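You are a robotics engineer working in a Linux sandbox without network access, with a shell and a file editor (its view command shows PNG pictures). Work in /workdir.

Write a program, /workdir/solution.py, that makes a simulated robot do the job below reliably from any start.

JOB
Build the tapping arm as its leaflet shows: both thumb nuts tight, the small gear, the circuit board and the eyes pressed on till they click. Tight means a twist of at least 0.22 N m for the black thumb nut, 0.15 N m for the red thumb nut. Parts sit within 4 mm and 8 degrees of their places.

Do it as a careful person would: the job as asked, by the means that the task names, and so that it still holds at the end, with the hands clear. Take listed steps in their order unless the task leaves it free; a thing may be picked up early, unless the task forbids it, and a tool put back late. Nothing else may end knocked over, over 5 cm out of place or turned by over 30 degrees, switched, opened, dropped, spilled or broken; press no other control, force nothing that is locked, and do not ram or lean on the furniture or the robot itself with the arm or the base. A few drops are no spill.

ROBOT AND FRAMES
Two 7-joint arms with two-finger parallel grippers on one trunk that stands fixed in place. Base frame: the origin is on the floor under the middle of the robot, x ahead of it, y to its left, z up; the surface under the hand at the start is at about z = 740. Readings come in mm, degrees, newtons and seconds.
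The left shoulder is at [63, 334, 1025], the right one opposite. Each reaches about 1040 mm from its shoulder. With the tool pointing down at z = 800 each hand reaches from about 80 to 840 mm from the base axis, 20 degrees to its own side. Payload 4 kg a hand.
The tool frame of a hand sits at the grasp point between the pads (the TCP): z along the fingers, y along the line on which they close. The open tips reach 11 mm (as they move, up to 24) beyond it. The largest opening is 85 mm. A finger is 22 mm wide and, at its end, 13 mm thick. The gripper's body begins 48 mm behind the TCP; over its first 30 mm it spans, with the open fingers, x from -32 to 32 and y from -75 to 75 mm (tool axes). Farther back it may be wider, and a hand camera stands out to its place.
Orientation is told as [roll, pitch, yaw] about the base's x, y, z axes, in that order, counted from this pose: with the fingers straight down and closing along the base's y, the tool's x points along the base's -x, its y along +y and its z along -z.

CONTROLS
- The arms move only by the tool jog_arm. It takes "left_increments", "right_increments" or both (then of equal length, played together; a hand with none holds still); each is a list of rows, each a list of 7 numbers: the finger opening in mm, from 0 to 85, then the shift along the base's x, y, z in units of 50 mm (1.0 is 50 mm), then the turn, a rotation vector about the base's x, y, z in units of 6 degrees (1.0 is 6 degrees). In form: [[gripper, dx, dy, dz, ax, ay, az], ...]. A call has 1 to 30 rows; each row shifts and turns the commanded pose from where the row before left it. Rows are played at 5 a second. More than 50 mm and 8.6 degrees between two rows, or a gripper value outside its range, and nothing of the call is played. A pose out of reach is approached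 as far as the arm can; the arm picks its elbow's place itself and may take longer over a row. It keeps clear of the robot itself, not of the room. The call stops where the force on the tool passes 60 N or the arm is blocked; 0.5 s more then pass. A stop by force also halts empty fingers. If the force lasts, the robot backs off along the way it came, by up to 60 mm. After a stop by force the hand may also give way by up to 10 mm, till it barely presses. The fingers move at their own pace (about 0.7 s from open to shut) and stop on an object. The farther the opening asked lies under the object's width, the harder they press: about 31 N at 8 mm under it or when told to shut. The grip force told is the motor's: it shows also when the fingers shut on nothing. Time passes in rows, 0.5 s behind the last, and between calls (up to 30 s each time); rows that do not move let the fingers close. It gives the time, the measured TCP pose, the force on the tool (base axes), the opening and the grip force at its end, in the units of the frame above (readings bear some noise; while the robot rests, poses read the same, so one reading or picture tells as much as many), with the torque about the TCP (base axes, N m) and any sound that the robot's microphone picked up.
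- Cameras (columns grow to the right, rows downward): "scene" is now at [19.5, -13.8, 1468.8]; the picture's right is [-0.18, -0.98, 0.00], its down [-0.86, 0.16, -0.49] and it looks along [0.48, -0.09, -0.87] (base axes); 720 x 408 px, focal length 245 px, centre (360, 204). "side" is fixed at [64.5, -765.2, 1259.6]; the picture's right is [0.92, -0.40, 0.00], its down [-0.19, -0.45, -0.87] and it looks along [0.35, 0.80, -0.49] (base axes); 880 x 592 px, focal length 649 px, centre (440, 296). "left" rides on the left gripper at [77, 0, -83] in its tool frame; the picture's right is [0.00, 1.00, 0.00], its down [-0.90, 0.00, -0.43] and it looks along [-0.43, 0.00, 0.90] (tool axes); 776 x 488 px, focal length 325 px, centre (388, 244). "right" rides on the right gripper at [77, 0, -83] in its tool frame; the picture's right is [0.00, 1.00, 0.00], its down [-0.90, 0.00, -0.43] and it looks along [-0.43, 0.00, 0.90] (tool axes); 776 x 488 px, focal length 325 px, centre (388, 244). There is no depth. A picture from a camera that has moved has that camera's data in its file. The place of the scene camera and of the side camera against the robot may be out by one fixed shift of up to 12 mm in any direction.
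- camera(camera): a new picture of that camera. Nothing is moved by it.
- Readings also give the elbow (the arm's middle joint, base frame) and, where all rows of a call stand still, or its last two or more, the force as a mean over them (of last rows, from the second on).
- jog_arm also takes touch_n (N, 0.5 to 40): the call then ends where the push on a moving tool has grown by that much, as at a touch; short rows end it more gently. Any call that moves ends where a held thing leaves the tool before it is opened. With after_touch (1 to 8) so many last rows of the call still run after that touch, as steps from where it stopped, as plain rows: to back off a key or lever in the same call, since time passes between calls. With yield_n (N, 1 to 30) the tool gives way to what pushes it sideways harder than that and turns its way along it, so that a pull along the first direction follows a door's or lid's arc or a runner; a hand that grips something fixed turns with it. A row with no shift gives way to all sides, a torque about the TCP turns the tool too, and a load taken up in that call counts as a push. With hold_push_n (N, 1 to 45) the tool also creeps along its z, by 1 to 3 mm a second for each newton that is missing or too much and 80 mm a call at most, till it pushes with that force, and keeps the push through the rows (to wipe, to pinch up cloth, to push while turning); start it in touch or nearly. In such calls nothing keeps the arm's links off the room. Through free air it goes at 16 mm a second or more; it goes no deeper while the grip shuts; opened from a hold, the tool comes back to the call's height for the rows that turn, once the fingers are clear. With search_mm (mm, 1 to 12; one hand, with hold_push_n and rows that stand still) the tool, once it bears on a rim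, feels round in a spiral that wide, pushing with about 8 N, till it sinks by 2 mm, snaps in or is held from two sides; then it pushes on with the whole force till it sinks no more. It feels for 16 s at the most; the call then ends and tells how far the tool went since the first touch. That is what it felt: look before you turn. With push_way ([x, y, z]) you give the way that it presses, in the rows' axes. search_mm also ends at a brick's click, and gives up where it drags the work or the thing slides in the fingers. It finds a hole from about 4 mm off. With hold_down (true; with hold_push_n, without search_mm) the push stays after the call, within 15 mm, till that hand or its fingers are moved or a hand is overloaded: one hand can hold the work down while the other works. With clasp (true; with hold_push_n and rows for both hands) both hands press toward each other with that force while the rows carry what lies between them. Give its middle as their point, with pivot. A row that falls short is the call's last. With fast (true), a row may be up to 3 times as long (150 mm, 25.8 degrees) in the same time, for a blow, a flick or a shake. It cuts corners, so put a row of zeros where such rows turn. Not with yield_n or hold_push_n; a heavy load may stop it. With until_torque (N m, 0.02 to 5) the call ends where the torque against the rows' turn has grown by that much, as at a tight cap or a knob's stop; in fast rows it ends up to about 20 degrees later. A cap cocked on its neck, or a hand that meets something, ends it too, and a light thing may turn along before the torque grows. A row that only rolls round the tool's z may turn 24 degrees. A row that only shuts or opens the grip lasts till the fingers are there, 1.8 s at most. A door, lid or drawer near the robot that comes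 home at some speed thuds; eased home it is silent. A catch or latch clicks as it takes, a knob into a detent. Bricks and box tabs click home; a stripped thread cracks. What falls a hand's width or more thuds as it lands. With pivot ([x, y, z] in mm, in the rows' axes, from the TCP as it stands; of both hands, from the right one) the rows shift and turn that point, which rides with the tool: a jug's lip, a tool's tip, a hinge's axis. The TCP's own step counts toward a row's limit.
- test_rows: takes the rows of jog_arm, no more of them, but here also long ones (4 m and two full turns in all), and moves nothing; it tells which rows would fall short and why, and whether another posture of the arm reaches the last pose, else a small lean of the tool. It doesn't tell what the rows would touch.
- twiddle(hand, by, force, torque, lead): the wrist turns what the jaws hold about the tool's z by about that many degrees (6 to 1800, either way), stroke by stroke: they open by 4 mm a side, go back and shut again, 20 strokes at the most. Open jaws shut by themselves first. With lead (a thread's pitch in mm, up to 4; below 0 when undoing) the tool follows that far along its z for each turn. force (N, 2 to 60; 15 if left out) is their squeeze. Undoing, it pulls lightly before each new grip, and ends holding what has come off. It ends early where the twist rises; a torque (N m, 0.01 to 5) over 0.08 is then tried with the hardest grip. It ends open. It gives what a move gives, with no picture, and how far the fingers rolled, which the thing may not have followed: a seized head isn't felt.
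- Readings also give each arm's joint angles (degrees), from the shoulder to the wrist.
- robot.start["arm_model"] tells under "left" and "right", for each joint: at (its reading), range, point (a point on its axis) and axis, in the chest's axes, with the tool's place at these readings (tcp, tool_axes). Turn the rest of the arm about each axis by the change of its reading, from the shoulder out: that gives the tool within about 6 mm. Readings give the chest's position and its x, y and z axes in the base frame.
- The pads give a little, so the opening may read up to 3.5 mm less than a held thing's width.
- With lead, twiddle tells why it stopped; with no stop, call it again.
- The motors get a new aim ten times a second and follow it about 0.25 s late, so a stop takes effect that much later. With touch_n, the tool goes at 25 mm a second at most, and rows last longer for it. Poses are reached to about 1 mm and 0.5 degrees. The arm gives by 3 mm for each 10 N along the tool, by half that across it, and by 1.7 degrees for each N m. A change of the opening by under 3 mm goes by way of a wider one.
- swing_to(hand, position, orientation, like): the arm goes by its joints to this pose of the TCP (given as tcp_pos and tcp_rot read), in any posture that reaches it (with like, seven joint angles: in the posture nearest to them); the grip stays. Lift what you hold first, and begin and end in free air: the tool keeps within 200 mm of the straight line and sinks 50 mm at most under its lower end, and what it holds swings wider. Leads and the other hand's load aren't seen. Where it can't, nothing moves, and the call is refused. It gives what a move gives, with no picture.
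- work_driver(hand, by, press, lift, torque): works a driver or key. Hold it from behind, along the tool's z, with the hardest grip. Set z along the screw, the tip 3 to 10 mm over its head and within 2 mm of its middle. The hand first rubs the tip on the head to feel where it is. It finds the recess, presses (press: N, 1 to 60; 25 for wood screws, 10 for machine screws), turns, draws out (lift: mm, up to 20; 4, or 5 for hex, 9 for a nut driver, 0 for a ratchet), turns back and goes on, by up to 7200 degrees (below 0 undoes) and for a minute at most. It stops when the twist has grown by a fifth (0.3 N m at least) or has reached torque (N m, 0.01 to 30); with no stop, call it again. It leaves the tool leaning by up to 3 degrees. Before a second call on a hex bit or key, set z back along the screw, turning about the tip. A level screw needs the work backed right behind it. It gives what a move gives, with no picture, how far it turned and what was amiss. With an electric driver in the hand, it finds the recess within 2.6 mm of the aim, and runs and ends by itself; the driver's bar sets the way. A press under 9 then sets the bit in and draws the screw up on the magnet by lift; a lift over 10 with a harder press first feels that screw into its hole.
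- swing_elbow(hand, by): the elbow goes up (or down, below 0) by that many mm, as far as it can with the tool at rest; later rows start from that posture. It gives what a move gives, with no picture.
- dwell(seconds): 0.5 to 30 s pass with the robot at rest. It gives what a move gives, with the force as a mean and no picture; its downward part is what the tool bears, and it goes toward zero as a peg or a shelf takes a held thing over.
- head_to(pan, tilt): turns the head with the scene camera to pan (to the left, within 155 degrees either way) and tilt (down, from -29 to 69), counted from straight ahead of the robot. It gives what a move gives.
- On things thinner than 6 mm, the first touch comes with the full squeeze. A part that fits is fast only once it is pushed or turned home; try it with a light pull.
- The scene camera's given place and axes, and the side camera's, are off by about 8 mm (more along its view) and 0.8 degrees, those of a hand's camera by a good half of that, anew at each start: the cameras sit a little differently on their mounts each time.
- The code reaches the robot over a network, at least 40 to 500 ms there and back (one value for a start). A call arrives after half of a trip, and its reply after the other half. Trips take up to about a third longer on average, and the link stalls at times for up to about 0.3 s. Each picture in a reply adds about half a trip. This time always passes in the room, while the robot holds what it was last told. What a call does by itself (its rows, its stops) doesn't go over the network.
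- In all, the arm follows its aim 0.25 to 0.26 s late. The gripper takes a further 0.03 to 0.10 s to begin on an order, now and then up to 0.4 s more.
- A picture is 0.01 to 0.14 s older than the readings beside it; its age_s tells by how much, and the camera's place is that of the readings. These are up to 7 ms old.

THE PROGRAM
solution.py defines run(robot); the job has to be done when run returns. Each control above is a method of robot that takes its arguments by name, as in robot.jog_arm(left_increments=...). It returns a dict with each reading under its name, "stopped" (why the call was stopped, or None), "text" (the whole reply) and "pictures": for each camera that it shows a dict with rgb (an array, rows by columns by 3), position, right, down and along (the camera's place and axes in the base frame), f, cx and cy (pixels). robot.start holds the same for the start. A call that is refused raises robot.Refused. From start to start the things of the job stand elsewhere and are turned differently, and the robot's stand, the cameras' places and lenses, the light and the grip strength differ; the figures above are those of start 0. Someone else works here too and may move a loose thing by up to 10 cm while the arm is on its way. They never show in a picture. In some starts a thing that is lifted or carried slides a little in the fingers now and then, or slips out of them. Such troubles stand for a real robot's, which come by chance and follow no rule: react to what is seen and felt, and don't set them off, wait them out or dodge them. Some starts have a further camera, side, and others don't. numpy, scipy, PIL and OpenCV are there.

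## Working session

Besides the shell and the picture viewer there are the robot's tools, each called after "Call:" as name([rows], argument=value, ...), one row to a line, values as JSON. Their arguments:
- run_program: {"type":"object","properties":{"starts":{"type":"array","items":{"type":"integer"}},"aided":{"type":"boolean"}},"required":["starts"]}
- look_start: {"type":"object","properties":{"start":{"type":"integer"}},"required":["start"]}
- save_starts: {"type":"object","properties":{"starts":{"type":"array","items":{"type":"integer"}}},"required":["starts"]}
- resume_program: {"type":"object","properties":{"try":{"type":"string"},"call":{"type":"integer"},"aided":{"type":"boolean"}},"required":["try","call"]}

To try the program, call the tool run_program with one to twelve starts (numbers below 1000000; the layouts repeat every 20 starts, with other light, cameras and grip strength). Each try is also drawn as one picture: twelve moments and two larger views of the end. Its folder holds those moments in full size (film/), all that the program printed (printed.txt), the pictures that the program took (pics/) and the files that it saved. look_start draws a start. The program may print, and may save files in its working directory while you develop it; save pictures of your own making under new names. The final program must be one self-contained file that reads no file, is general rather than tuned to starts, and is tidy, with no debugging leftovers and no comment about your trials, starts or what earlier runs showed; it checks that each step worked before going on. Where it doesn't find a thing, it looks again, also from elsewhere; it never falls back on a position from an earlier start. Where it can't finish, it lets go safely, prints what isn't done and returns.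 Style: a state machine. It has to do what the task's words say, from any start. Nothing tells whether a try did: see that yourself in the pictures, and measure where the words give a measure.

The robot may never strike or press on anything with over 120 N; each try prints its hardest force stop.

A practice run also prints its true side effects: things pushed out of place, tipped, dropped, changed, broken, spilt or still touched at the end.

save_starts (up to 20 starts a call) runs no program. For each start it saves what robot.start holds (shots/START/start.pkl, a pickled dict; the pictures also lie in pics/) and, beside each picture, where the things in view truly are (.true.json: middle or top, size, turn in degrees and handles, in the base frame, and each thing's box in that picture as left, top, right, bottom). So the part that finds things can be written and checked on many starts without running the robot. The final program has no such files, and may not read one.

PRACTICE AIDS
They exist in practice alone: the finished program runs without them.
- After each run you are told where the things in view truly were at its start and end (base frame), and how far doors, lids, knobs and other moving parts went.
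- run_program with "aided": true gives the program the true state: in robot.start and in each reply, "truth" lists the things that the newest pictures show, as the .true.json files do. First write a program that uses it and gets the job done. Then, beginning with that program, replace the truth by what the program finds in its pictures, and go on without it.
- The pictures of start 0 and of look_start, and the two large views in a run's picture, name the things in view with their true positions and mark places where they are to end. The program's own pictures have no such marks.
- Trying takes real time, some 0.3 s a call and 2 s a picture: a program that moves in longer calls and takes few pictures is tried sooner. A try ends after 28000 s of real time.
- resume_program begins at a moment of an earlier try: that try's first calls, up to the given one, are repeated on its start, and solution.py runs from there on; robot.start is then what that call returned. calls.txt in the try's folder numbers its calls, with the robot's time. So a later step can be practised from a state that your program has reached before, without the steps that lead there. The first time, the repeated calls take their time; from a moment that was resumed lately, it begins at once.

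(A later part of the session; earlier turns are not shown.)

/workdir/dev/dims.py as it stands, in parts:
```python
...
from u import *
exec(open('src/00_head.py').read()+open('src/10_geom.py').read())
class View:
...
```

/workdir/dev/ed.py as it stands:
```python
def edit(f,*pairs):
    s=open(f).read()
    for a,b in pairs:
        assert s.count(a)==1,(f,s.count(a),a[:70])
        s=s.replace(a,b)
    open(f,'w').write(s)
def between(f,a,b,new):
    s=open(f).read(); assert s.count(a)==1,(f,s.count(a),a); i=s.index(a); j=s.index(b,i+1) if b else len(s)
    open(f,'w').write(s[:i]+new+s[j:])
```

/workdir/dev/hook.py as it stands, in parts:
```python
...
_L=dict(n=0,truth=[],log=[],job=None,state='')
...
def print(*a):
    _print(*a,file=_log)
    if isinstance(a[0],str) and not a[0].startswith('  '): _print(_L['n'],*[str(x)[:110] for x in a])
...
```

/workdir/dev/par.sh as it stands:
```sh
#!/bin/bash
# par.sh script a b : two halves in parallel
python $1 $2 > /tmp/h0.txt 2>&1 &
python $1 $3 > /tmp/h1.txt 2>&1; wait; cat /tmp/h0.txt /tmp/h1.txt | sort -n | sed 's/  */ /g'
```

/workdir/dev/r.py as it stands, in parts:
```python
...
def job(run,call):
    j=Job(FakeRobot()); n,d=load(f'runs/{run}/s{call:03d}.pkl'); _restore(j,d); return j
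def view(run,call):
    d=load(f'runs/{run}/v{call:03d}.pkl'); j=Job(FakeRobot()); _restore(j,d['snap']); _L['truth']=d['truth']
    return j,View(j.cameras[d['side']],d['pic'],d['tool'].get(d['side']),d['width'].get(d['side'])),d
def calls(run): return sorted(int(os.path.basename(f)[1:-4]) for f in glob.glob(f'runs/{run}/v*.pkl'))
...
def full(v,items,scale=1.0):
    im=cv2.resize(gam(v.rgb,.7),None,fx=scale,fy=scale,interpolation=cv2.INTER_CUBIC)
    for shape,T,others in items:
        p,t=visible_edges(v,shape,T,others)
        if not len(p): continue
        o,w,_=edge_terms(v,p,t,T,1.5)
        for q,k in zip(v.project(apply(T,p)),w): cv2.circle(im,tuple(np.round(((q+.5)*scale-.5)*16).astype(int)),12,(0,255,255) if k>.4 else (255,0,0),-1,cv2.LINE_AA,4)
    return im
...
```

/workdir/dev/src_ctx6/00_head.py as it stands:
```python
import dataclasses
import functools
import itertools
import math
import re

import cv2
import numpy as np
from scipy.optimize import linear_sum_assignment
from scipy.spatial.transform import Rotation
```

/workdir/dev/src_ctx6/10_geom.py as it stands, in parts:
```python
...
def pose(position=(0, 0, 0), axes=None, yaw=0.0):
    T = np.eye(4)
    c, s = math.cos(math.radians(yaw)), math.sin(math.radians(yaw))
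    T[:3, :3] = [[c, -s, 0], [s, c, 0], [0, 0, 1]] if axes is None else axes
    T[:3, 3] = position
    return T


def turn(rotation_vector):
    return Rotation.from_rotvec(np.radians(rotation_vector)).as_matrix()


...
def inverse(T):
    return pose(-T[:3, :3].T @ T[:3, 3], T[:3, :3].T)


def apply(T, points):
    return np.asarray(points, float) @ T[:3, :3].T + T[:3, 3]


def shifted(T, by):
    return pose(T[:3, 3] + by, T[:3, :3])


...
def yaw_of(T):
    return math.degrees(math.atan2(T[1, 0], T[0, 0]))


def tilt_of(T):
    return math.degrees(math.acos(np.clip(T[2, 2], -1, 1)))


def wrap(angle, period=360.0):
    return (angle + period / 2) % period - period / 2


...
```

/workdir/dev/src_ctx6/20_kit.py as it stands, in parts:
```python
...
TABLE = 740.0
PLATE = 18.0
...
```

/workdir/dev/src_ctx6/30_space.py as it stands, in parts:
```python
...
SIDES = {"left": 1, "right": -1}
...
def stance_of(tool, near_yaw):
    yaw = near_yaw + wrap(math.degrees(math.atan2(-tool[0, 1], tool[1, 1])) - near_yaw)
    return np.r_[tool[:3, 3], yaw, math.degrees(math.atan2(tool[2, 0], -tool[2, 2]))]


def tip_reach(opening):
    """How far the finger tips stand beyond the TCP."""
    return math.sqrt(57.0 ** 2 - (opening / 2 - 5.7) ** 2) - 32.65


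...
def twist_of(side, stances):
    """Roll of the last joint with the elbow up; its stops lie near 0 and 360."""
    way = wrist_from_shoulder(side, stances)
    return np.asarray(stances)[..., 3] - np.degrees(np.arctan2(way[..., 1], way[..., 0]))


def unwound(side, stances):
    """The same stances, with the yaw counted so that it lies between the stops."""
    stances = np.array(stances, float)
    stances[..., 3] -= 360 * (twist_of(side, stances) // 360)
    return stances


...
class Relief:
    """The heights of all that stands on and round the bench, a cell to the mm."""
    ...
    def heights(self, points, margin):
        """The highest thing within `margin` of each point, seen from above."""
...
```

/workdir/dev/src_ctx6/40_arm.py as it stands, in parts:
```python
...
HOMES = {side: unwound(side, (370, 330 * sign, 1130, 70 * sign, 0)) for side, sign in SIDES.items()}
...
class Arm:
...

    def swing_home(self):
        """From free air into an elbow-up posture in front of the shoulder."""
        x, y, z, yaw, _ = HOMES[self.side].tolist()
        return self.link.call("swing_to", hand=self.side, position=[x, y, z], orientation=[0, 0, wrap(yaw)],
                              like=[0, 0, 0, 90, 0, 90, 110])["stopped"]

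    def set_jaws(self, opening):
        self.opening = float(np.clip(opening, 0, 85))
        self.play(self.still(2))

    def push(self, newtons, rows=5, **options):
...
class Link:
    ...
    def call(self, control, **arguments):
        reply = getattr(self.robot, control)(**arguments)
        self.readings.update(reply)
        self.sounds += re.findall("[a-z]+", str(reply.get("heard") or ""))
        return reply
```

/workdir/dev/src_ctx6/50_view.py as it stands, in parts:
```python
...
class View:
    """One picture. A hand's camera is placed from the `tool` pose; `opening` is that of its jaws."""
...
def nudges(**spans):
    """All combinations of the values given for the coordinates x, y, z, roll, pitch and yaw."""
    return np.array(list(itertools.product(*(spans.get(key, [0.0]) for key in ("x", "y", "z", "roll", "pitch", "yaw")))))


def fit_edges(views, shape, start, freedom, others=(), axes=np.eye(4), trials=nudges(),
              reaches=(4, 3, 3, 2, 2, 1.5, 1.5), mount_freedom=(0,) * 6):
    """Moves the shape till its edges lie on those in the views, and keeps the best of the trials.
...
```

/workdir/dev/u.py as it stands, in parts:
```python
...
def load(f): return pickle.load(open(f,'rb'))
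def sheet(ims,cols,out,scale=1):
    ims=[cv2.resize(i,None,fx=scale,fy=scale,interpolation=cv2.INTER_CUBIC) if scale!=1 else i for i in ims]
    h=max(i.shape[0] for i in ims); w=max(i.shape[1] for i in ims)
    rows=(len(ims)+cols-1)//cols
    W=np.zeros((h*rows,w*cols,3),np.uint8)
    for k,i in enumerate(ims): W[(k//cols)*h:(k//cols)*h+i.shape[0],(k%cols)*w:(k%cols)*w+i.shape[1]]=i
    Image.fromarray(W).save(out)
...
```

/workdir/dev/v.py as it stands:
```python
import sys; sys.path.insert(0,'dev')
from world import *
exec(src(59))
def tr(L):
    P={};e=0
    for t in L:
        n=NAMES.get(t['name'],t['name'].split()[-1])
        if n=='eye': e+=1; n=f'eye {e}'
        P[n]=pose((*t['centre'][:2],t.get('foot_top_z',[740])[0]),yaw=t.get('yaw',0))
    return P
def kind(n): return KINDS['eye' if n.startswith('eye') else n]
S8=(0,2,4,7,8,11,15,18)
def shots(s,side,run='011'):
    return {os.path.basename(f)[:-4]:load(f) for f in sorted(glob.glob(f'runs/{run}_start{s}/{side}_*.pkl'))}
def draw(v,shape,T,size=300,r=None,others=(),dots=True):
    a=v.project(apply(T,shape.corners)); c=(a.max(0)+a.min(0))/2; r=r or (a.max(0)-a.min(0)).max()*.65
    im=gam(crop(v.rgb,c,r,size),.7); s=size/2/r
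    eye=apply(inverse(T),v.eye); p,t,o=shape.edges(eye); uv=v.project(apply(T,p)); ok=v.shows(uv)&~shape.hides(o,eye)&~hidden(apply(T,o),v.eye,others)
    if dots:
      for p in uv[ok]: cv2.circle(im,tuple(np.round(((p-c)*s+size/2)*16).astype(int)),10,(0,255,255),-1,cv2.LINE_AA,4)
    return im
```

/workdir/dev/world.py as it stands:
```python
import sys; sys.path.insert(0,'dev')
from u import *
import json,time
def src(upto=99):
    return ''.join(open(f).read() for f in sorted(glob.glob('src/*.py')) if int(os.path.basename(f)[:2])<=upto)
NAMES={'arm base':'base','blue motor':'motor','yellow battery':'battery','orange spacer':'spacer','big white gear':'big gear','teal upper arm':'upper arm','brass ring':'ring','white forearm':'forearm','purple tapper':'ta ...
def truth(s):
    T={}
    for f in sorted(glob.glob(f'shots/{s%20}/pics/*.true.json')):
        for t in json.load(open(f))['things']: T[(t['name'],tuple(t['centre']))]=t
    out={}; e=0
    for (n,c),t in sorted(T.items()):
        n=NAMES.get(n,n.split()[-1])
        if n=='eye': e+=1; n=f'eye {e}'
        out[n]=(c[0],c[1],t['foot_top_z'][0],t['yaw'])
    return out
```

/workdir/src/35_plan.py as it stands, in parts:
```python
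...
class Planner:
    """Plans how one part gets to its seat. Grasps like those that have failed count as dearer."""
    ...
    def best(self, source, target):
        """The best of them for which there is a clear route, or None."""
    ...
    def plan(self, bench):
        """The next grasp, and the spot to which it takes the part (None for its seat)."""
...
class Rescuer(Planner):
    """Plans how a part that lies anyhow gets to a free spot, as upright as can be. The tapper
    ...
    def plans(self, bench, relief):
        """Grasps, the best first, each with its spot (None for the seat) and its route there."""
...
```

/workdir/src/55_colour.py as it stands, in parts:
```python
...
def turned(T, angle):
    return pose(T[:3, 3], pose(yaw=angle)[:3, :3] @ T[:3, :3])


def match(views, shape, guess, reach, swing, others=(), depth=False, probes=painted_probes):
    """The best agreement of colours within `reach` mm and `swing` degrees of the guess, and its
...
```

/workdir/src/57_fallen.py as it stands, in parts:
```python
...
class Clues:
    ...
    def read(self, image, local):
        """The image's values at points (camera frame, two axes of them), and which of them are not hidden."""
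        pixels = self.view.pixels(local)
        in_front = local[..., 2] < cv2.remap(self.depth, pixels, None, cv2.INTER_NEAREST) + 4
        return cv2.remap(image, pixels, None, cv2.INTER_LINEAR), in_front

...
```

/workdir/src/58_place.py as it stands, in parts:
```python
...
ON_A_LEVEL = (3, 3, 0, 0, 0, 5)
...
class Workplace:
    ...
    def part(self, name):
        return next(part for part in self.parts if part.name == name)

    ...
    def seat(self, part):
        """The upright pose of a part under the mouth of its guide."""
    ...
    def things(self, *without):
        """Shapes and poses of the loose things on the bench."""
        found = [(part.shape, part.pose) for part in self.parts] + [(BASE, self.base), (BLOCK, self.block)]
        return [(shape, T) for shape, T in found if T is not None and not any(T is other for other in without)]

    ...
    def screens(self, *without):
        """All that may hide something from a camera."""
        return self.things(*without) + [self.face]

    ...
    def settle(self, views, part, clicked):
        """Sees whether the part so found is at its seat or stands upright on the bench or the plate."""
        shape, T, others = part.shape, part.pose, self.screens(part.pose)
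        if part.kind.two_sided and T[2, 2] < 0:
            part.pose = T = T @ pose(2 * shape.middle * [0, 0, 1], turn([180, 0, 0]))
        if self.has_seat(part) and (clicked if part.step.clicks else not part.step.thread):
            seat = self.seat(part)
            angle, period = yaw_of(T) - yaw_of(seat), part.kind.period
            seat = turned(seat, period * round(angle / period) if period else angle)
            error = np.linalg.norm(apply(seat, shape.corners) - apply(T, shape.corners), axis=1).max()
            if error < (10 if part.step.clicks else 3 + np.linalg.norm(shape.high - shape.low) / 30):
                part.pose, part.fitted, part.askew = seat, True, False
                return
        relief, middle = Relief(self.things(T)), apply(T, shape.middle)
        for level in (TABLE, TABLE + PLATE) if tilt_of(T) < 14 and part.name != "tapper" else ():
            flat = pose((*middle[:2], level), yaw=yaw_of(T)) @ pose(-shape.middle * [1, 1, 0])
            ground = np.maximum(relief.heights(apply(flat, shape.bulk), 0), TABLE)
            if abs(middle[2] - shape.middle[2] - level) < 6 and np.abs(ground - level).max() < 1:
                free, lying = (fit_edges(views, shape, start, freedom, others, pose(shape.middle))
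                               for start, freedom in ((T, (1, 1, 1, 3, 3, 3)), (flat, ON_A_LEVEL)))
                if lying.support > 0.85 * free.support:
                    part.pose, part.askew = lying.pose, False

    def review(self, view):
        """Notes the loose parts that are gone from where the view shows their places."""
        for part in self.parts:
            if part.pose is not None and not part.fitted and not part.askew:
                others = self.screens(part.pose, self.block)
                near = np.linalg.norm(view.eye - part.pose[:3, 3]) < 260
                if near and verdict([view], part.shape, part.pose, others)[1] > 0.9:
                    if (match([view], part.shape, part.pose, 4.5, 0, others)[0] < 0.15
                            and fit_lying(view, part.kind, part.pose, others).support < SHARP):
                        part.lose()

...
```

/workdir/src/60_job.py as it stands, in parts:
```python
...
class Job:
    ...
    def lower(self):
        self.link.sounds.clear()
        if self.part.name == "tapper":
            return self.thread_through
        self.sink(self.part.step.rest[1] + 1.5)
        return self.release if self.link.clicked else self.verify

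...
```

```bash
cd /workdir; sed -n '19,$p' runs/021_start27/log.txt | grep -v "^  File\|^    [a-z~ ]\|^Trace\|^$" | cut -c1-330 | head -40; cat runs/02[01]*/log.txt | grep " confirm " | python -c "
import sys,re,collections
D=collections.defaultdict(list)
for l in sys.stdin:
    m=re.match(r'\d+ confirm ([a-z ]+):',l); n=m.group(1); s=re.findall(n[:3]+r'=([\d.]+)',l)
    if s: D[n].append(float(s[0]))
for n,v in D.items(): print(n,len(v),sorted(v)[:6],sorted(v)[len(v)//2])
"
```

```text
117 choose == board left 6.1 w50 lean -16  
117 approach board:- boa=0.06 
approach: a part is not where it was
124 search  boa=0.79 
128 rescue   
rescue: no hand can take the board
128 search  boa=0.59 
132 rescue   
rescue: no hand can take the board
Refused: it found no way there; nothing moved
132 inspect board:[ 0.   0.6 -0.1] y-0.4 askew m2.77  [14s]
inspect: it found no way there; nothing moved
157 rescue   
rescue: no hand can take the board
Refused: it found no way there; nothing moved
157 inspect board:- askew m  
inspect: it found no way there; nothing moved
Refused: it found no way there; nothing moved
161 inspect board:- askew m  
inspect: it found no way there; nothing moved
Refused: it found no way there; nothing moved
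165 inspect board:- askew m  
inspect: it found no way there; nothing moved
    > 173 swing_to  [10.6, -1.0, 10.5, 92.1, 0.3, 88.8, 109.6] [-29.5, 5.3, 28.9, 91.5, -2.5, 83.9, 138.9]
169 inspect board:[ 0.   0.4 -0. ] y-0.3 UP m2.66 2.98  [31s]
198 rescue   
rescue: no hand can take the board
198 give_up   
198 withdraw   
Not done: board, small gear, spacer, big gear, upper arm, ring, black nut, forearm, tapper, red nut, eye, eye
201 report   
  END clock 380.2 calls 201 cpu 122.882367535 MB 400
battery 17 [0.35, 0.45, 0.53, 0.55, 0.57, 0.6] 0.62
motor 17 [0.39, 0.41, 0.41, 0.42, 0.45, 0.46] 0.48
board 17 [0.43, 0.44, 0.5, 0.53, 0.6, 0.6] 0.62
small gear 17 [0.43, 0.44, 0.45, 0.52, 0.57, 0.57] 0.62
spacer 14 [0.4, 0.49, 0.55, 0.58, 0.62, 0.63] 0.64
big gear 17 [0.57, 0.66, 0.74, 0.75, 0.77, 0.77] 0.82
upper arm 17 [0.38, 0.42, 0.45, 0.48, 0.51, 0.51] 0.53
ring 17 [0.44, 0.52, 0.52, 0.55, 0.55, 0.56] 0.57
black nut 17 [0.4, 0.42, 0.43, 0.44, 0.44, 0.46] 0.49
forearm 17 [0.39, 0.49, 0.49, 0.5, 0.51, 0.51] 0.55
tapper 17 [0.21, 0.31, 0.38, 0.38, 0.38, 0.39] 0.44
red nut 17 [0.38, 0.41, 0.42, 0.43, 0.45, 0.47] 0.49
eye 30 [0.32, 0.38, 0.4, 0.41, 0.43, 0.45] 0.6
```

```bash
cd /workdir && cat > dev/t54.py <<'E'
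exec(open('dev/r.py').read())
def views_between(j,run,a,b):
    vs=[]
    for c in calls(run):
        if a<c<=b:
            x=load(f"runs/{run}/v{c:03d}.pkl"); vs.append(View(j.cameras[x['side']],x['pic'],x['tool'][x['side']],x['width'][x['side']])); _L['truth']=x['truth']
    return vs
def states(run): return [(int(os.path.basename(f)[1:-4]),load(f)[0]) for f in sorted(glob.glob(f'runs/{run}/s*.pkl'),key=lambda f:int(os.path.basename(f)[1:-4]))]
if __name__=='__main__':
  for run,a,b in(('021_start41',300,328),('021_start41',342,367),('021_start41',421,447)):
    j=job(run,b); P=j.place; part=j.part; vs=views_between(j,run,a,b)[-3:]; T=part.pose; shape=part.shape; others=P.screens(T)
    relief, middle = Relief(P.things(T)), apply(T, shape.middle)
    flat = pose((*middle[:2], TABLE), yaw=yaw_of(T)) @ pose(-shape.middle * [1, 1, 0])
    ground = np.maximum(relief.heights(apply(flat, shape.bulk), 0), TABLE)
    print(part.name,middle,ground.max(),[fit_edges(vs, shape, s, f, others, pose(shape.middle)).support for s, f in ((T, (1, 1, 1, 3, 3, 3)), (flat, ON_A_LEVEL))])
E
python dev/t54.py
```

```text
upper arm [472.4 244.9 759.3] 740.0 [np.float64(0.5249623863086768), np.float64(0.41301993806216003)]
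upper arm [473.2 246.2 759.4] 740.0 [np.float64(0.5282412575208556), np.float64(0.40967140770744376)]
upper arm [549.  275.1 759.7] 740.0 [np.float64(0.5511761353198217), np.float64(0.35908114878617864)]
```

```bash
cd /workdir && cat > dev/t55.py <<'E'
__name__='x'; exec(open('dev/t54.py').read())
for run,a,b in(('021_start27',132,175),('020_start10',544,566)):
    for c in calls(run):
        if a<c<=b:
            x=load(f"runs/{run}/v{c:03d}.pkl"); print(c,x['side'],[unwound(s,stance_of(x['tool'][s],0)) for s in SIDES],twist_of(x['side'],unwound(x['side'],stance_of(x['tool'][x['side']],0))).round())
E
python dev/t55.py; sed -n '148,175p' runs/021_start27/calls.txt | cut -c1-260
```

```text
136 left [array([590.9, 274.1, 899. , 120.3,  30.2]), array([ 261.5, -619.4, 1100.1,  260.3,   -0. ])] 110.0
141 left [array([561.6, 260. , 893.6, 320.2, -29.7]), array([ 261.5, -619.4, 1100.1,  260.3,   -0. ])] 316.0
145 left [array([520. , 199.9, 878.9, 180. ,  41.7]), array([ 261.5, -619.5, 1100.1,  260.3,   -0. ])] 207.0
149 left [array([581.8, 243.1, 820.8, 139.9,  30. ]), array([ 261.5, -619.5, 1100.1,  260.3,   -0. ])] 138.0
153 left [array([601.2, 257.7, 820.2, 120.1,  30. ]), array([ 261.5, -619.5, 1100.1,  260.3,   -0. ])] 113.0
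549 right [array([ 260.9,  621. , 1102. ,  100.1,   -0. ]), array([ 672. , -290.2,  896.2,   60. ,  -29.9])] 70.0
553 right [array([ 260.8,  621. , 1102. ,  100.1,   -0. ]), array([ 672.7, -290.9,  900.1,   60. ,  -29.9])] 70.0
557 right [array([ 260.8,  621. , 1102. ,  100.1,   -0. ]), array([ 672.9, -290.1,  899.3,   60. ,  -29.8])] 70.0
562 right [array([ 260.9,  621. , 1102. ,  100.1,   -0. ]), array([ 672.5, -333.9,  809.7,  239.8,   42.2])] 260.0
148 279.3 s jog_arm
149 279.4 s camera
150 279.6 s test_rows
151 280.4 s jog_arm
152 282.6 s jog_arm
153 282.7 s camera
154 283.0 s test_rows
155 283.9 s jog_arm
156 288.4 s jog_arm
157 290.1 s test_rows
158 290.8 s jog_arm
159 292.0 s jog_arm
160 292.3 s test_rows
161 293.1 s jog_arm
162 294.3 s jog_arm
163 294.6 s test_rows
164 295.4 s jog_arm
165 296.6 s jog_arm
166 296.9 s test_rows
167 297.6 s jog_arm
168 298.8 s jog_arm
169 310.9 s swing_to
170 311.0 s test_rows
171 311.8 s jog_arm
172 315.2 s jog_arm
173 315.3 s camera
174 315.6 s test_rows
175 316.4 s jog_arm
```

```bash
cd /workdir && cat > /tmp/e.py <<'E'
exec(open('dev/ed.py').read())
between('src/58_place.py','''        for level in (TABLE, TABLE + PLATE) if tilt_of(T) < 14''','''    def review(self, view):''',
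'''        for level in (TABLE, TABLE + PLATE) if tilt_of(T) < 20 and part.name != "tapper" else ():
            flat = pose((*middle[:2], level), yaw=yaw_of(T)) @ pose(-shape.middle * [1, 1, 0])
            ground = np.maximum(relief.heights(apply(flat, shape.bulk), 0), TABLE)
            if np.abs(apply(flat - T, shape.corners)[:, 2]).max() < 5.5 and np.abs(ground - level).max() < 1:
                part.pose, part.askew = fit_edges(views, shape, flat, ON_A_LEVEL, others).pose, False

''')
between('src/40_arm.py','''    def swing_home(self):''','''    def set_jaws''',
'''    def swing_home(self):
        """From free air into an elbow-up posture in front of the shoulder."""
        yaw, sign = wrap(float(HOMES[self.side][3])), SIDES[self.side]
        for x, y, z in (0, 0, 0), (0, -120, 0), (40, 0, 100), (-60, -60, 60), (0, 80, 100):
            with contextlib.suppress(self.link.robot.Refused):
                return self.link.call("swing_to", hand=self.side, position=(HOMES[self.side][:3] + [x, sign * y, z]).tolist(),
                                      orientation=[0, 0, yaw], like=[0, 0, 0, 90, 0, 90, 110])["stopped"]
        return None

''')
edit('src/00_head.py',("import dataclasses\n","import contextlib\nimport dataclasses\n"))
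E
python /tmp/e.py; cat > dev/t56.py <<'E'
__name__='x'; exec(open('dev/t54.py').read())
runs=sorted(os.path.basename(r) for r in glob.glob('runs/02[01]*')); rng=np.random.default_rng(int(sys.argv[1])); n=bad=0; t0=time.time(); out=[]
while time.time()-t0<float(sys.argv[2]):
    run=rng.choice(runs); c=rng.choice([c for c,s in states(run) if s=='approach']); j=job(run,c); P=j.place; part=j.part
    if part.askew or part.socket or any(p.pose is None for p in P.parts): continue
    a=rng.uniform(0,2*np.pi); T=turned(shifted(part.pose,rng.uniform(40,100)*np.array([np.cos(a),np.sin(a),0])),rng.uniform(-10,10))
    pts=apply(T,part.shape.bulk); b=apply(inverse(P.bench),pts)
    if P.relief(part.pose).heights(pts,8).any() or b[:,0].min()<15: continue
    part.pose=T; n+=1
    g,spot=Planner(part,P.relief(T),P.seat(part)).plan(P.bench)
    if g is None:
        x=next(Rescuer(part,P.relief(T),P.seat(part)).plans(P.bench,P.relief()),None)
        print(run,c,part.name,apply(inverse(P.bench),T[:3,3])[:2].round(),'rescued' if x else 'NONE',flush=True); bad+=x is None
        if x is None: out.append((run,c,T))
print('total',n,'bad',bad); pickle.dump(out,open(f'/tmp/tight{sys.argv[1]}.pkl','wb'))
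E
timeout 500 dev/par.sh dev/t56.py "1 330" "2 330"
```

```text
total 178 bad 0
total 203 bad 4
021_start0 116 board [ 325. -134.] NONE
021_start35 75 battery [ 366. -121.] NONE
021_start35 75 battery [335. -25.] NONE
021_start43 146 small gear [ 432. -131.] NONE
```

```bash
cd /workdir && for s in 0 35 38 39 43; do echo "== $s"; grep -E " inspect | rescue |^[a-z_]+: |EMU|find_base|take_back| search " runs/021_start$s/log.txt | grep -v "^carry: the held\|^align: the held" | cut -c1-130; done; sed -n '/^62[0-9] /,/^67[0-9] confirm/p' runs/021_start39/log.txt | cut -c1-200 | head -30
```

```text
== 0
EMU drop tapper in carry h146 d2
316 inspect tapper:[-1.4 -1.   0.8] t0/5 SEAT m1.63 1.62  [29s]
== 35
EMU drop spacer in align h122 d2
191 inspect spacer:[ 0.7 -0.8  0.5] SEAT m1.89 1.72  [33s]
EMU drop ring in carry h20 d121
279 inspect ring:[-0.3  0.5  0.5] UP m2.98 3.09  [30s]
362 find_base  bas=0.43 
EMU drop eye in carry h28 d162
480 inspect eye:[-0.8 -0.4 -0.3] UP m2.28 2.58  [20s]
== 38
EMU drop battery in carry h42 d114
91 inspect battery:[ 0.3  0.2 -0.5] y-0.2 t91/90 askew m2.79 2.61  [36s]
117 rescue right 6.1 w49 lean -32>44 tilt 91>15  [5s]
138 inspect battery:[ 0.3 -0.4  0.5] y1.2 UP m2.99 2.90  [34s]
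EMU drop battery in align h44 d1
185 inspect battery:[ 0.2 -0.6  0.5] y-0.0 SEAT m2.10 2.02  [42s]
EMU drop motor in carry h72 d1
226 inspect motor:[ 0.4 -0.2  0.5] y1.0 SEAT m1.89 1.76  [42s]
EMU drop board in carry h114 d193
265 inspect board:[-0.3  0.2 -0.2] y0.2 askew m2.68 2.57  [41s]
292 rescue left 4.2 w27 lean 0>0 tilt 1>0  [5s]
307 inspect board:[ 0.1 -0.2 -0. ] y-0.4 UP m2.48 2.69  [28s]
carry: stopped in row 12 (left hand): the held thing left the tool; the commanded pose is now the measured one
447 inspect upper arm:[-0.1  0.1  0. ] y-0.3 UP m2.55 2.47  [12s]
== 39
carry: stopped in row 3 (left hand): the held thing left the tool; the commanded pose is now the measured one
89 inspect battery:[ 0.  -0.7 -0.4] y0.9 t11/12 askew m2.20 2.31  [46s]
114 rescue left 4.0 w51 lean 0>4 tilt 11>1  [5s]
129 inspect battery:[-0.   0.2  0.5] y0.2 UP m2.87 2.93  [41s]
EMU drop board in carry h126 d0
212 inspect board:[-0.5 -0.5 -0.9] y0.4 askew m1.95 2.54  [42s]
240 rescue right 2.6 w51 lean 0>4 tilt 1>5  [6s]
255 inspect board:[ 0.   0.2 -0. ] y-0.6 UP m3.04 2.76  [30s]
EMU drop small gear in align h73 d1
322 inspect small gear:[-0.3 -0.4  0.5] t0/180 UP m1.60 1.44  [36s]
EMU drop small gear in carry h18 d99
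362 inspect small gear:[ 0.  -0.4  0.5] t0/180 UP m0.98 1.58  [38s]
EMU drop big gear in carry h40 d129
443 inspect big gear:[ 0.1 -0.1 -0.2] askew m1.57 1.88  [29s]
468 rescue left 3.0 w54 lean 0>0 tilt 0>0  [4s]
484 inspect big gear:[0.4 0.2 0. ] UP m1.61 1.81  [22s]
lower: the forearm stopped 6.4 mm short
verify: the forearm is not at its seat
647 take_back   
== 43
EMU drop spacer in carry h123 d1
179 inspect spacer:[0.4 0.3 0.5] SEAT m1.95 1.83  [37s]
approach: a part is not where it was
362 search  red=0.61 
626 align forearm:[ 0.2  0.3 -2. ] y-0.3 t1/13 base:[-0.2 -0.1  0.3] y0.1 upper arm:[1.  0.8 0.4] y-0.2 for=0.25 bas=0.43 upp=0.00 
    > 632 jog_arm TOUCH 
    > 633 jog_arm SEARCHED 
    > 634 jog_arm TOUCH 
    > 635 jog_arm SEARCHED 
    > 636 jog_arm TOUCH 
631 lower gap 6.4 F[0.  0.5 0.6]  
lower: the forearm stopped 6.4 mm short
639 align forearm:[ 0.1  0.1 -9.7] y-0.6 t1/16 base:[-0.3 -0.4  0.3] y0.1 upper arm:[0.9 0.6 0.4] y-0.1 for=0.28 bas=0.41 upp=0.00 
    > 643 jog_arm TOUCH 
    > 644 jog_arm SEARCHED 
642 lower gap -2.3 F[-0.7  0.1  2.5]  
645 verify forearm:[  0.2  -0.8 -11.3] y-0.8 t2/15 for=0.30 bas=0.45 upp=0.08 
verify: the forearm is not at its seat
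647 take_back   
    > 650 jog_arm TOUCH 
649 set_down   
652 choose == forearm left 7.4 w20 lean -8  
652 approach forearm:[-1.  -0.4  0. ] y0.4 for=0.47 
657 take w20.3  
664 align forearm:[ 0.6 -0.1  0. ] y-0.2 t1/1 base:[-0.2  0.2  0.3] y0.4 upper arm:[0.7 0.4 0.5] y-0.3 for=0.44 bas=0.36 upp=0.59 
    > 670 jog_arm TOUCH 
    > 671 jog_arm SEARCHED 
    > 672 jog_arm TOUCH 
669 lower gap 0.2 F[0.1 0.3 0.6]  
672 verify forearm:- for=0.51 bas=0.41 upp=0.53 
675 confirm forearm:[ 0.1 -0.2  0. ] y0.2 t3/4 base:[-0.4 -0.1  0.3] y0.3 bas=0.47 for=0.51 
```

```bash
cd /workdir && for f in runs/02[01]*/log.txt; do awk '/align tapper/{p=1} p{printf "%s |", $0} /confirm tapper|inspect tapper/{if(p){print ""; exit}}' $f | sed 's/jog_arm//g; s/base:\[[^]]*\] y[-0-9.]*//g; s/bas=[0-9.]*//g; s/[0-9]* lower gap[^|]*|//g; s/  */ /g; s/> [0-9]* //g; s/F\[[^]]*\]//g; s/thread_through//g; s/TOUCH |/T/g; s/SEARCHED |/S/g; s/tapper://g' | cut -c1-330; done
```

```text
305 align [ 0.5 0.1 -0.6] t0/1 forearm:[ 0.5 -0.4 -0.9] y-0.0 t4/4 tap=0.70 for=0.66 | T T310  gap -1.0  |313 verify [-0.6 0.5 -9.9] t1/1 tap=0.33 for=0.48 |verify: the tapper is not at its seat |317 align [ 1. -1.2 -9.4] t1/1 forearm:[ -0.9 0.9 -87.4] y-0.1 t5/4 tap=0.28 for=0.10 |322  gap -5.9  |325 verify [ 0.7 0. -14.7] t2/1
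315 align [-1.8 -1.1 0. ] t3/1 forearm:[-0.4 -0.6 0.3] y-0.4 t4/4 tap=0.62 for=0.52 | T S T T318  gap -1.5  |323 verify [ 0.4 1.7 -0.4] t2/2 tap=0.30 for=0.37 |326 confirm [-1.1 2.9 0.8] t2/2 tap=0.42 |
321 align [ 0.7 0.2 -0.5] forearm:[ 0.3 0.2 -0.9] y-0.0 t5/4 tap=0.74 for=0.68 | T323  gap -1.0  |326 verify [ 0. 0.1 -0.3] tap=0.36 for=0.47 |329 confirm [ 0.8 -0.9 0.7] tap=0.46 |
306 align [-0.7 -0.4 0.3] t1/1 forearm:[-0.3 -0.1 -0.1] y0.1 t3/4 tap=0.63 for=0.65 | T311  gap -0.7  |314 verify [ 0.3 0.6 -7. ] tap=0.24 for=0.47 |317 confirm [-0.5 0.5 0.7] t2/0 tap=0.50 |
340 align [-0.3 -0.6 -0.2] forearm:[ 0. -0.4 -0.1] y-0.1 t3/4 tap=0.77 for=0.64 | T S T345  gap -1.2  |350 verify [ 0.2 -0.7 -0.3] t3/3 tap=0.25 for=0.48 |353 confirm [-0.9 -1.4 0.7] t1/4 tap=0.38 |
314 align [-1.2 -0.4 -0.3] forearm:[-0.8 0.5 0.1] y0.3 t3/4 tap=0.71 for=0.62 | T316  gap -0.2  |319 verify [-0.2 -0.1 -0.5] tap=0.18 for=0.43 |322 confirm [-0.9 2.4 0.7] t2/0 tap=0.46 |
312 align [ 0.2 0.2 -0.3] t1/1 forearm:[-0.1 0. -0.1] y0.4 t3/4 tap=0.72 for=0.69 | T T T317  gap -1.4  |322 verify [ 0.7 -0.4 -0.5] t1/1 tap=0.32 for=0.42 |325 confirm [-0.3 1.9 0.7] t1/1 tap=0.38 |
320 align [-0.2 -0.8 0.5] t1/1 forearm:[ 0.2 -0.1 0. ] y-0.6 t3/4 tap=0.70 for=0.60 | T S T325  gap -1.0  |330 verify [-0. -0.4 -0.1] t1/2 tap=0.25 for=0.45 |333 confirm [ 0.9 -1.8 0.7] t3/2 tap=0.38 |
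308 align [-0.2 -0.7 -0.4] forearm:[-0.3 0.3 -0.9] y-0.7 t4/4 tap=0.67 for=0.63 | T312  gap -0.9  |315 verify [ 0.1 -0.8 -0.3] t1/1 tap=0.37 for=0.47 |318 confirm [ 0.2 -0.4 0.8] t1/1 tap=0.62 |
327 align [ 0.1 0.2 -0.2] t1/1 forearm:[0.1 0.2 0.3] y-0.5 t3/4 tap=0.53 for=0.71 | T332  gap -0.5  |335 verify [-0.6 -0.4 0.3] tap=0.36 for=0.50 |338 confirm [-0. -1. 0.7] tap=0.51 |
414 align [-0.7 0.4 -0.4] forearm:[-0.6 -0.1 0.2] y-0.1 t4/4 tap=0.75 for=0.66 | T416  gap -0.8  |419 verify [ 0.3 -0.4 0. ] t1/1 tap=0.38 for=0.53 |422 confirm [-0.6 -0.6 0.7] tap=0.42 |
581 align [ 0.5 -0.5 2.7] t3/0 forearm:[ 0.7 -0.4 0.1] y-0.3 t3/4 tap=0.70 for=0.65 | T586  gap 1.5  |589 verify [0.8 0.1 2.3] t0/2 tap=0.14 for=0.49 |592 confirm [-1.6 -0.1 0.7] t3/2 tap=0.39 |
690 align [-0.8 0.1 0. ] t2/0 forearm:[0.1 0.1 0.1] y0.3 t3/4 tap=0.73 for=0.61 | T695  gap -0.8  |698 verify [-0.6 -0.4 0.1] t1/1 tap=0.27 for=0.45 |701 confirm [-1. -0.3 0.7] t1/1 tap=0.50 |
904 align [ 0.1 -1. -0.4] t3/1 forearm:[ 0.2 0.6 -0.3] y-0.4 t4/4 tap=0.60 for=0.63 | T S T S T T909  gap 4.6  |918 verify [-0. -0.3 -0.5] t7/7 tap=0.37 for=0.20 |verify: the tapper is not at its seat |922 align [ 0.4 -0.6 -0.4] t3/1 forearm:[ 16.9 -14.6 -64.3] y-33.5 t4/5 tap=0.34 for=0.12 | T927  gap -1.6  |930 verify [ 0.4 -0
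341 align [-0.7 -0.2 0.3] forearm:[-0.3 -0.5 -0.7] y-0.5 t3/4 tap=0.74 for=0.59 | T T346  gap -1.6  |351 verify [ -0.5 -1.2 -12.7] t2/4 tap=0.27 for=0.48 |354 confirm [-1. -1.9 0.6] t1/4 tap=0.53 |
304 align [ 0.4 1. -0.2] t0/1 forearm:[ 0.8 0. -0.3] y-0.1 t5/4 tap=0.45 for=0.57 | T309  gap -0.8  |312 verify [-0.2 -0.2 0.1] tap=0.38 for=0.47 |315 confirm [-0.2 -0.1 0.8] tap=0.44 |
```

```bash
cd /workdir && cat > dev/t57.py <<'E'
__name__='x'; exec(open('dev/t54.py').read())
j,v,d=view('021_start39',[c for c in calls('021_start39') if 626<c<=631][0]); part=j.part; tool=d['tool'][j.grasp.side]; grip=j.grasp.grip
print([t for t in d['truth'] if 'forearm' in t['name']], j.grasp.pick, grip.__dict__)
pinch=tool @ pose((0, 0, tip_reach(grip.width) - 8)); ims=[]; best=None
for slide in(0,4.5,7):
  for pitch in(-20,-15,-10,-5,0,5,10,15,20):
    T=pinch@pose(axes=turn([0,pitch,0]))@inverse(pinch)@shifted(part.pose,(0,0,-slide))
    f=fit_edges([v],part.shape,T,(1,.3,1,.5,3,1),(),inverse(T)@pinch,nudges(x=(0,-2,2)))
    print('%.2f/%3.0f'%(f.support,f.count),end=' ')
    if best is None or f.count>best.count: best=f
  print()
print(err('forearm',best.pose)); sheet([full(v,[(part.shape,part.pose,())]),full(v,[(part.shape,best.pose,())])],2,'dev/t.png')
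E
python dev/t57.py; sed -n '/^61[0-9] choose/,/^626/p' runs/021_start39/log.txt | cut -c1-200
```

```text
[{'name': 'white forearm', 'centre': [449.0, -110.0, 854.0], 'size': [100.0, 52.0, 20.0], 'yaw': -139.0, 'tilt': 13, 'foot_top_z': [833.0, 875.0]}] [ 414.4 -301.5  767.5  193.4    8. ] {'width': 20, 'floor': 2, 'across': 90, 'firm': True, 'point': array([-15.4,   0. ]), 'aside': 0.0}
0.35/105 0.34/111 0.27/ 88 0.23/ 76 0.15/ 52 0.14/ 49 0.13/ 48 0.10/ 39 0.13/ 49 
0.30/ 99 0.52/185 0.51/185 0.25/ 88 0.19/ 70 0.14/ 53 0.15/ 54 0.10/ 42 0.11/ 42 
0.28/ 98 0.51/186 0.46/167 0.45/162 0.23/ 94 0.18/ 72 0.15/ 61 0.12/ 52 0.10/ 39 
forearm:[0.1 0.2 0.2] y0.3 t12/13
612 choose == forearm left 6.8 w20 lean 8  
612 approach forearm:[-0.2 -0.6  0. ] y0.4 for=0.62 
619 take w20.0  
626 align forearm:[ 0.2  0.3 -2. ] y-0.3 t1/13 base:[-0.2 -0.1  0.3] y0.1 upper arm:[1.  0.8 0.4] y-0.2 for=0.25 bas=0.43 upp=0.00 
```

```bash
cd /workdir && ls && wc -l src/* && cat dev/hook.py && cat dev/mk.py && cat dev/ed.py
```

```text
dev
pics
runs
shots
solution.py
src
start0
    11 src/00_head.py
   240 src/10_geom.py
   156 src/20_kit.py
   177 src/30_space.py
   279 src/35_plan.py
   140 src/40_arm.py
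   152 src/50_view.py
   173 src/55_colour.py
   186 src/57_fallen.py
   318 src/58_place.py
   501 src/60_job.py
  2333 total
# ---- dev hook
import pickle,time,base64
np.set_printoptions(precision=1,suppress=True,linewidth=200)
_N={'arm base':'base','blue motor':'motor','yellow battery':'battery','orange spacer':'spacer','big white gear':'big gear','teal upper arm':'upper arm','brass ring':'ring','white forearm':'forearm','purple tapper':'tapper','small red gear':'small gear','green circuit board':'board','black thumb nut':'black nut','red thumb nut':'red nut','googly eye':'eye'}
_L=dict(n=0,truth=[],log=[],job=None,state='')
_call=Link.call
_print=print; _log=open('log.txt','w',buffering=1)
def print(*a):
    _print(*a,file=_log)
    if isinstance(a[0],str) and not a[0].startswith('  '): _print(_L['n'],*[str(x)[:110] for x in a])
def _c(self,control,**k):
    _L['n']+=1
    r=_call(self,control,**k)
    if control=='camera':
        _L['truth']=r.get('truth') or []; j=_L['job']
        pickle.dump(dict(pic=r['pictures'][k['camera']],side=k['camera'],truth=_L['truth'],state=_L['state'],snap=_snap(j),tool={s:a.tool for s,a in j.arms.items()},width={s:a.width for s,a in j.arms.items()}),open('v%03d.pkl'%_L['n'],'wb'))
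    st=r.get('stopped'); h=r.get('heard')
    if control=='swing_to' and _L['n']>6 or control=='test_rows' and 'short' in r['text']: print('    >',_L['n'],control,r['text'][-200:] if control=='test_rows' else '',_L['job'].link.readings['left_joint angles'],_L['job'].link.readings['right_joint angles'])
    if control=='twiddle': print('    >',_L['n'],'twiddle',{k:v for k,v in r.items() if 'roll' in k or 'stroke' in k},st or '',h or '')
    elif st or h: print('    >',_L['n'],control,'TOUCH' if st and 'changed by as much' in st else 'SEARCHED' if st and 'sank and bears' in st else (st or '')[:250],h or '')
    return r
Link.call=_c
def _snap(j):
    p=j.place; g=j.grasp
    return dict(bench=p.bench,leaflet=p.leaflet,base=p.base,block=p.block,rough=p.rough,parts=[{k:v for k,v in q.__dict__.items() if k not in('step','kind','shape','failures')} for q in p.parts],
      cams={n:(c.mount,c.wood) for n,c in j.cameras.items()},part=p.parts.index(j.part) if j.part else None,opening={s:a.opening for s,a in j.arms.items()},
      grasp=g and (g.cost,g.side,j.part.kind.grips.index(g.grip) if j.part and g.grip in j.part.kind.grips else dict(g.grip.__dict__),g.pick,g.place),
      rest={k:v for k,v in j.__dict__.items() if k not in('link','place','arms','cameras','part','grasp')})
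def _restore(j,d):
    p=j.place
    for k in('bench','leaflet','base','block','rough'): setattr(p,k,d[k])
    for q,x in zip(p.parts,d['parts']): q.__dict__.update({k:v for k,v in x.items() if k not in('socket','foot')})
    for n,(m,w) in d['cams'].items(): j.cameras[n].mount,j.cameras[n].wood=m,w
    j.part=None if d['part'] is None else p.parts[d['part']]; j.__dict__.update(d['rest'])
    for s,o in d['opening'].items(): j.arms[s].opening=o
    if d['grasp'] and j.part: g=d['grasp']; j.grasp=Grasp(g[0],g[1],Grip(**g[2]) if isinstance(g[2],dict) else j.part.kind.grips[g[2]],g[3],g[4])
def _err(name,T):
    c=[t for t in _L['truth'] if _N.get(t['name'])==name and 'centre' in t]
    if T is None or not c: return f'{name}:-'
    sh=BASE if name=='base' else KINDS[name].shape; m=apply(T,sh.middle)
    t=min(c,key=lambda t:np.linalg.norm(m-t['centre'])); per=360 if name=='base' else KINDS[name].period
    return f"{name}:{m-t['centre']}"+(' y%.1f'%wrap(yaw_of(T)-t.get('yaw',0),per) if per else '')+(' t%.0f/%s'%(tilt_of(T),t.get('tilt')) if tilt_of(T)>1.5 or t.get('tilt') else '')
_fit=fit_edges
def fit_edges(*a,**k):
    f=_fit(*a,**k); n=next((n for n,x in KINDS.items() if x.shape is a[1]),'base')
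    _L.setdefault('sup',{}); _L['sup'][n]=max(_L['sup'].get(n,0),f.support); return f
_loc=Workplace.locate
def _l(self,*a):
    m=_loc(self,*a); _L.setdefault('m',[]).append(m); return m
Workplace.locate=_l
_enter=Job.enter
def _e(self,state):
    n=state.__name__; _L.update(job=self,state=n,sup={}); n0=_L['n']; t=time.process_time()
    pickle.dump((n,_snap(self)),open('s%03d.pkl'%n0,'wb'))
    try: return _enter(self,state)
    except (Setback,Defeat): raise
    except Exception:
        import traceback; _print(traceback.format_exc(),file=_log); raise
    finally:
        p=self.part; x=''; c0=_L['n']
        if n=='survey': x=' '.join(f'{s}{c.mount[:3,3]}' for s,c in self.cameras.items())+' '+_err('base',self.place.base)+' missing '+str([q.name for q in self.place.parts if q.pose is None])
        if n=='choose' and p and self.grasp: x=f'== {p.name} {self.grasp.side} {self.grasp.cost:.1f} w{self.grasp.grip.width:.0f} lean {self.grasp.pick[4]:.0f}'+(f' via {self.spot[:2,3]}' if self.spot is not None else '')
        if n in('approach','align','confirm','verify') and p: x=_err(p.name,p.pose)
        if n in('align','confirm'): x+=' '+_err('base',self.place.base)
        if n=='align' and p.step.parent!='base': x+=' '+_err(p.step.parent,self.place.part(p.step.parent).pose)
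        if n=='take': x='w%.1f'%self.arm.width
        if n=='inspect' and p: x=_err(p.name,p.pose)+(' SEAT' if p.fitted else ' askew' if p.askew else ' UP')+' m'+' '.join('%.2f'%m for m in _L.pop('m',[])); _L['sup']={}
        if n=='rescue' and self.grasp: g=self.grasp; x=f'{g.side} {g.cost:.1f} w{g.grip.width:.0f} lean {g.pick[4]:.0f}>{g.place[4]:.0f} '+('direct' if self.spot is None else f'tilt {tilt_of(p.pose):.0f}>{tilt_of(self.spot):.0f}')
        if n in('lower','press','tighten','thread_through') and self.held is not None: x='gap %.1f F%s'%(self.gap(),np.array(self.arm.reading('ft_force')))
        if n not in('carry','prepare','release','regrip','recover') and not(n=='choose' and not x): print(n0,n,x,' '.join('%s=%.2f'%(k[:3],v) for k,v in _L['sup'].items()),'[%.0fs]'%(time.process_time()-t) if time.process_time()-t>4 else '')
Job.enter=_e
RESUME=None
def run(robot):
    j=Job(robot); _L['job']=j
    if RESUME:
        _L['n']=RESUME[0]; n,d=pickle.loads(base64.b64decode(RESUME[1])); _restore(j,d); j.run(getattr(j,RESUME[2] or n))
    else: j.run()
    import resource; print('  END clock',j.link.readings.get('clock'),'calls',_L['n'],'cpu',time.process_time(),'MB',resource.getrusage(0).ru_maxrss//1024)
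"""python dev/mk.py [dev | resume RUN CALL [state]] -> solution.py"""
import sys,glob,os,base64
s=''.join(open(f).read() for f in sorted(glob.glob('src/*.py')))
if len(sys.argv)>1:
    h=open('dev/hook.py').read()
    if sys.argv[1]=='resume':
        c=int(sys.argv[3]); h=h.replace('RESUME=None','RESUME=%r'%((c,base64.b64encode(open(f'runs/{sys.argv[2]}/s{c:03d}.pkl','rb').read()).decode(),(sys.argv+[None])[4]),))
    if os.environ.get('X'): h+='\n'+open(os.environ['X']).read()
    s+='\n\n'+h
open('solution.py','w').write(s); compile(s,'solution.py','exec'); print(len(s.splitlines()),'lines')
def edit(f,*pairs):
    s=open(f).read()
    for a,b in pairs:
        assert s.count(a)==1,(f,s.count(a),a[:70])
        s=s.replace(a,b)
    open(f,'w').write(s)
def between(f,a,b,new):
    s=open(f).read(); assert s.count(a)==1,(f,s.count(a),a); i=s.index(a); j=s.index(b,i+1) if b else len(s)
    open(f,'w').write(s[:i]+new+s[j:])
```

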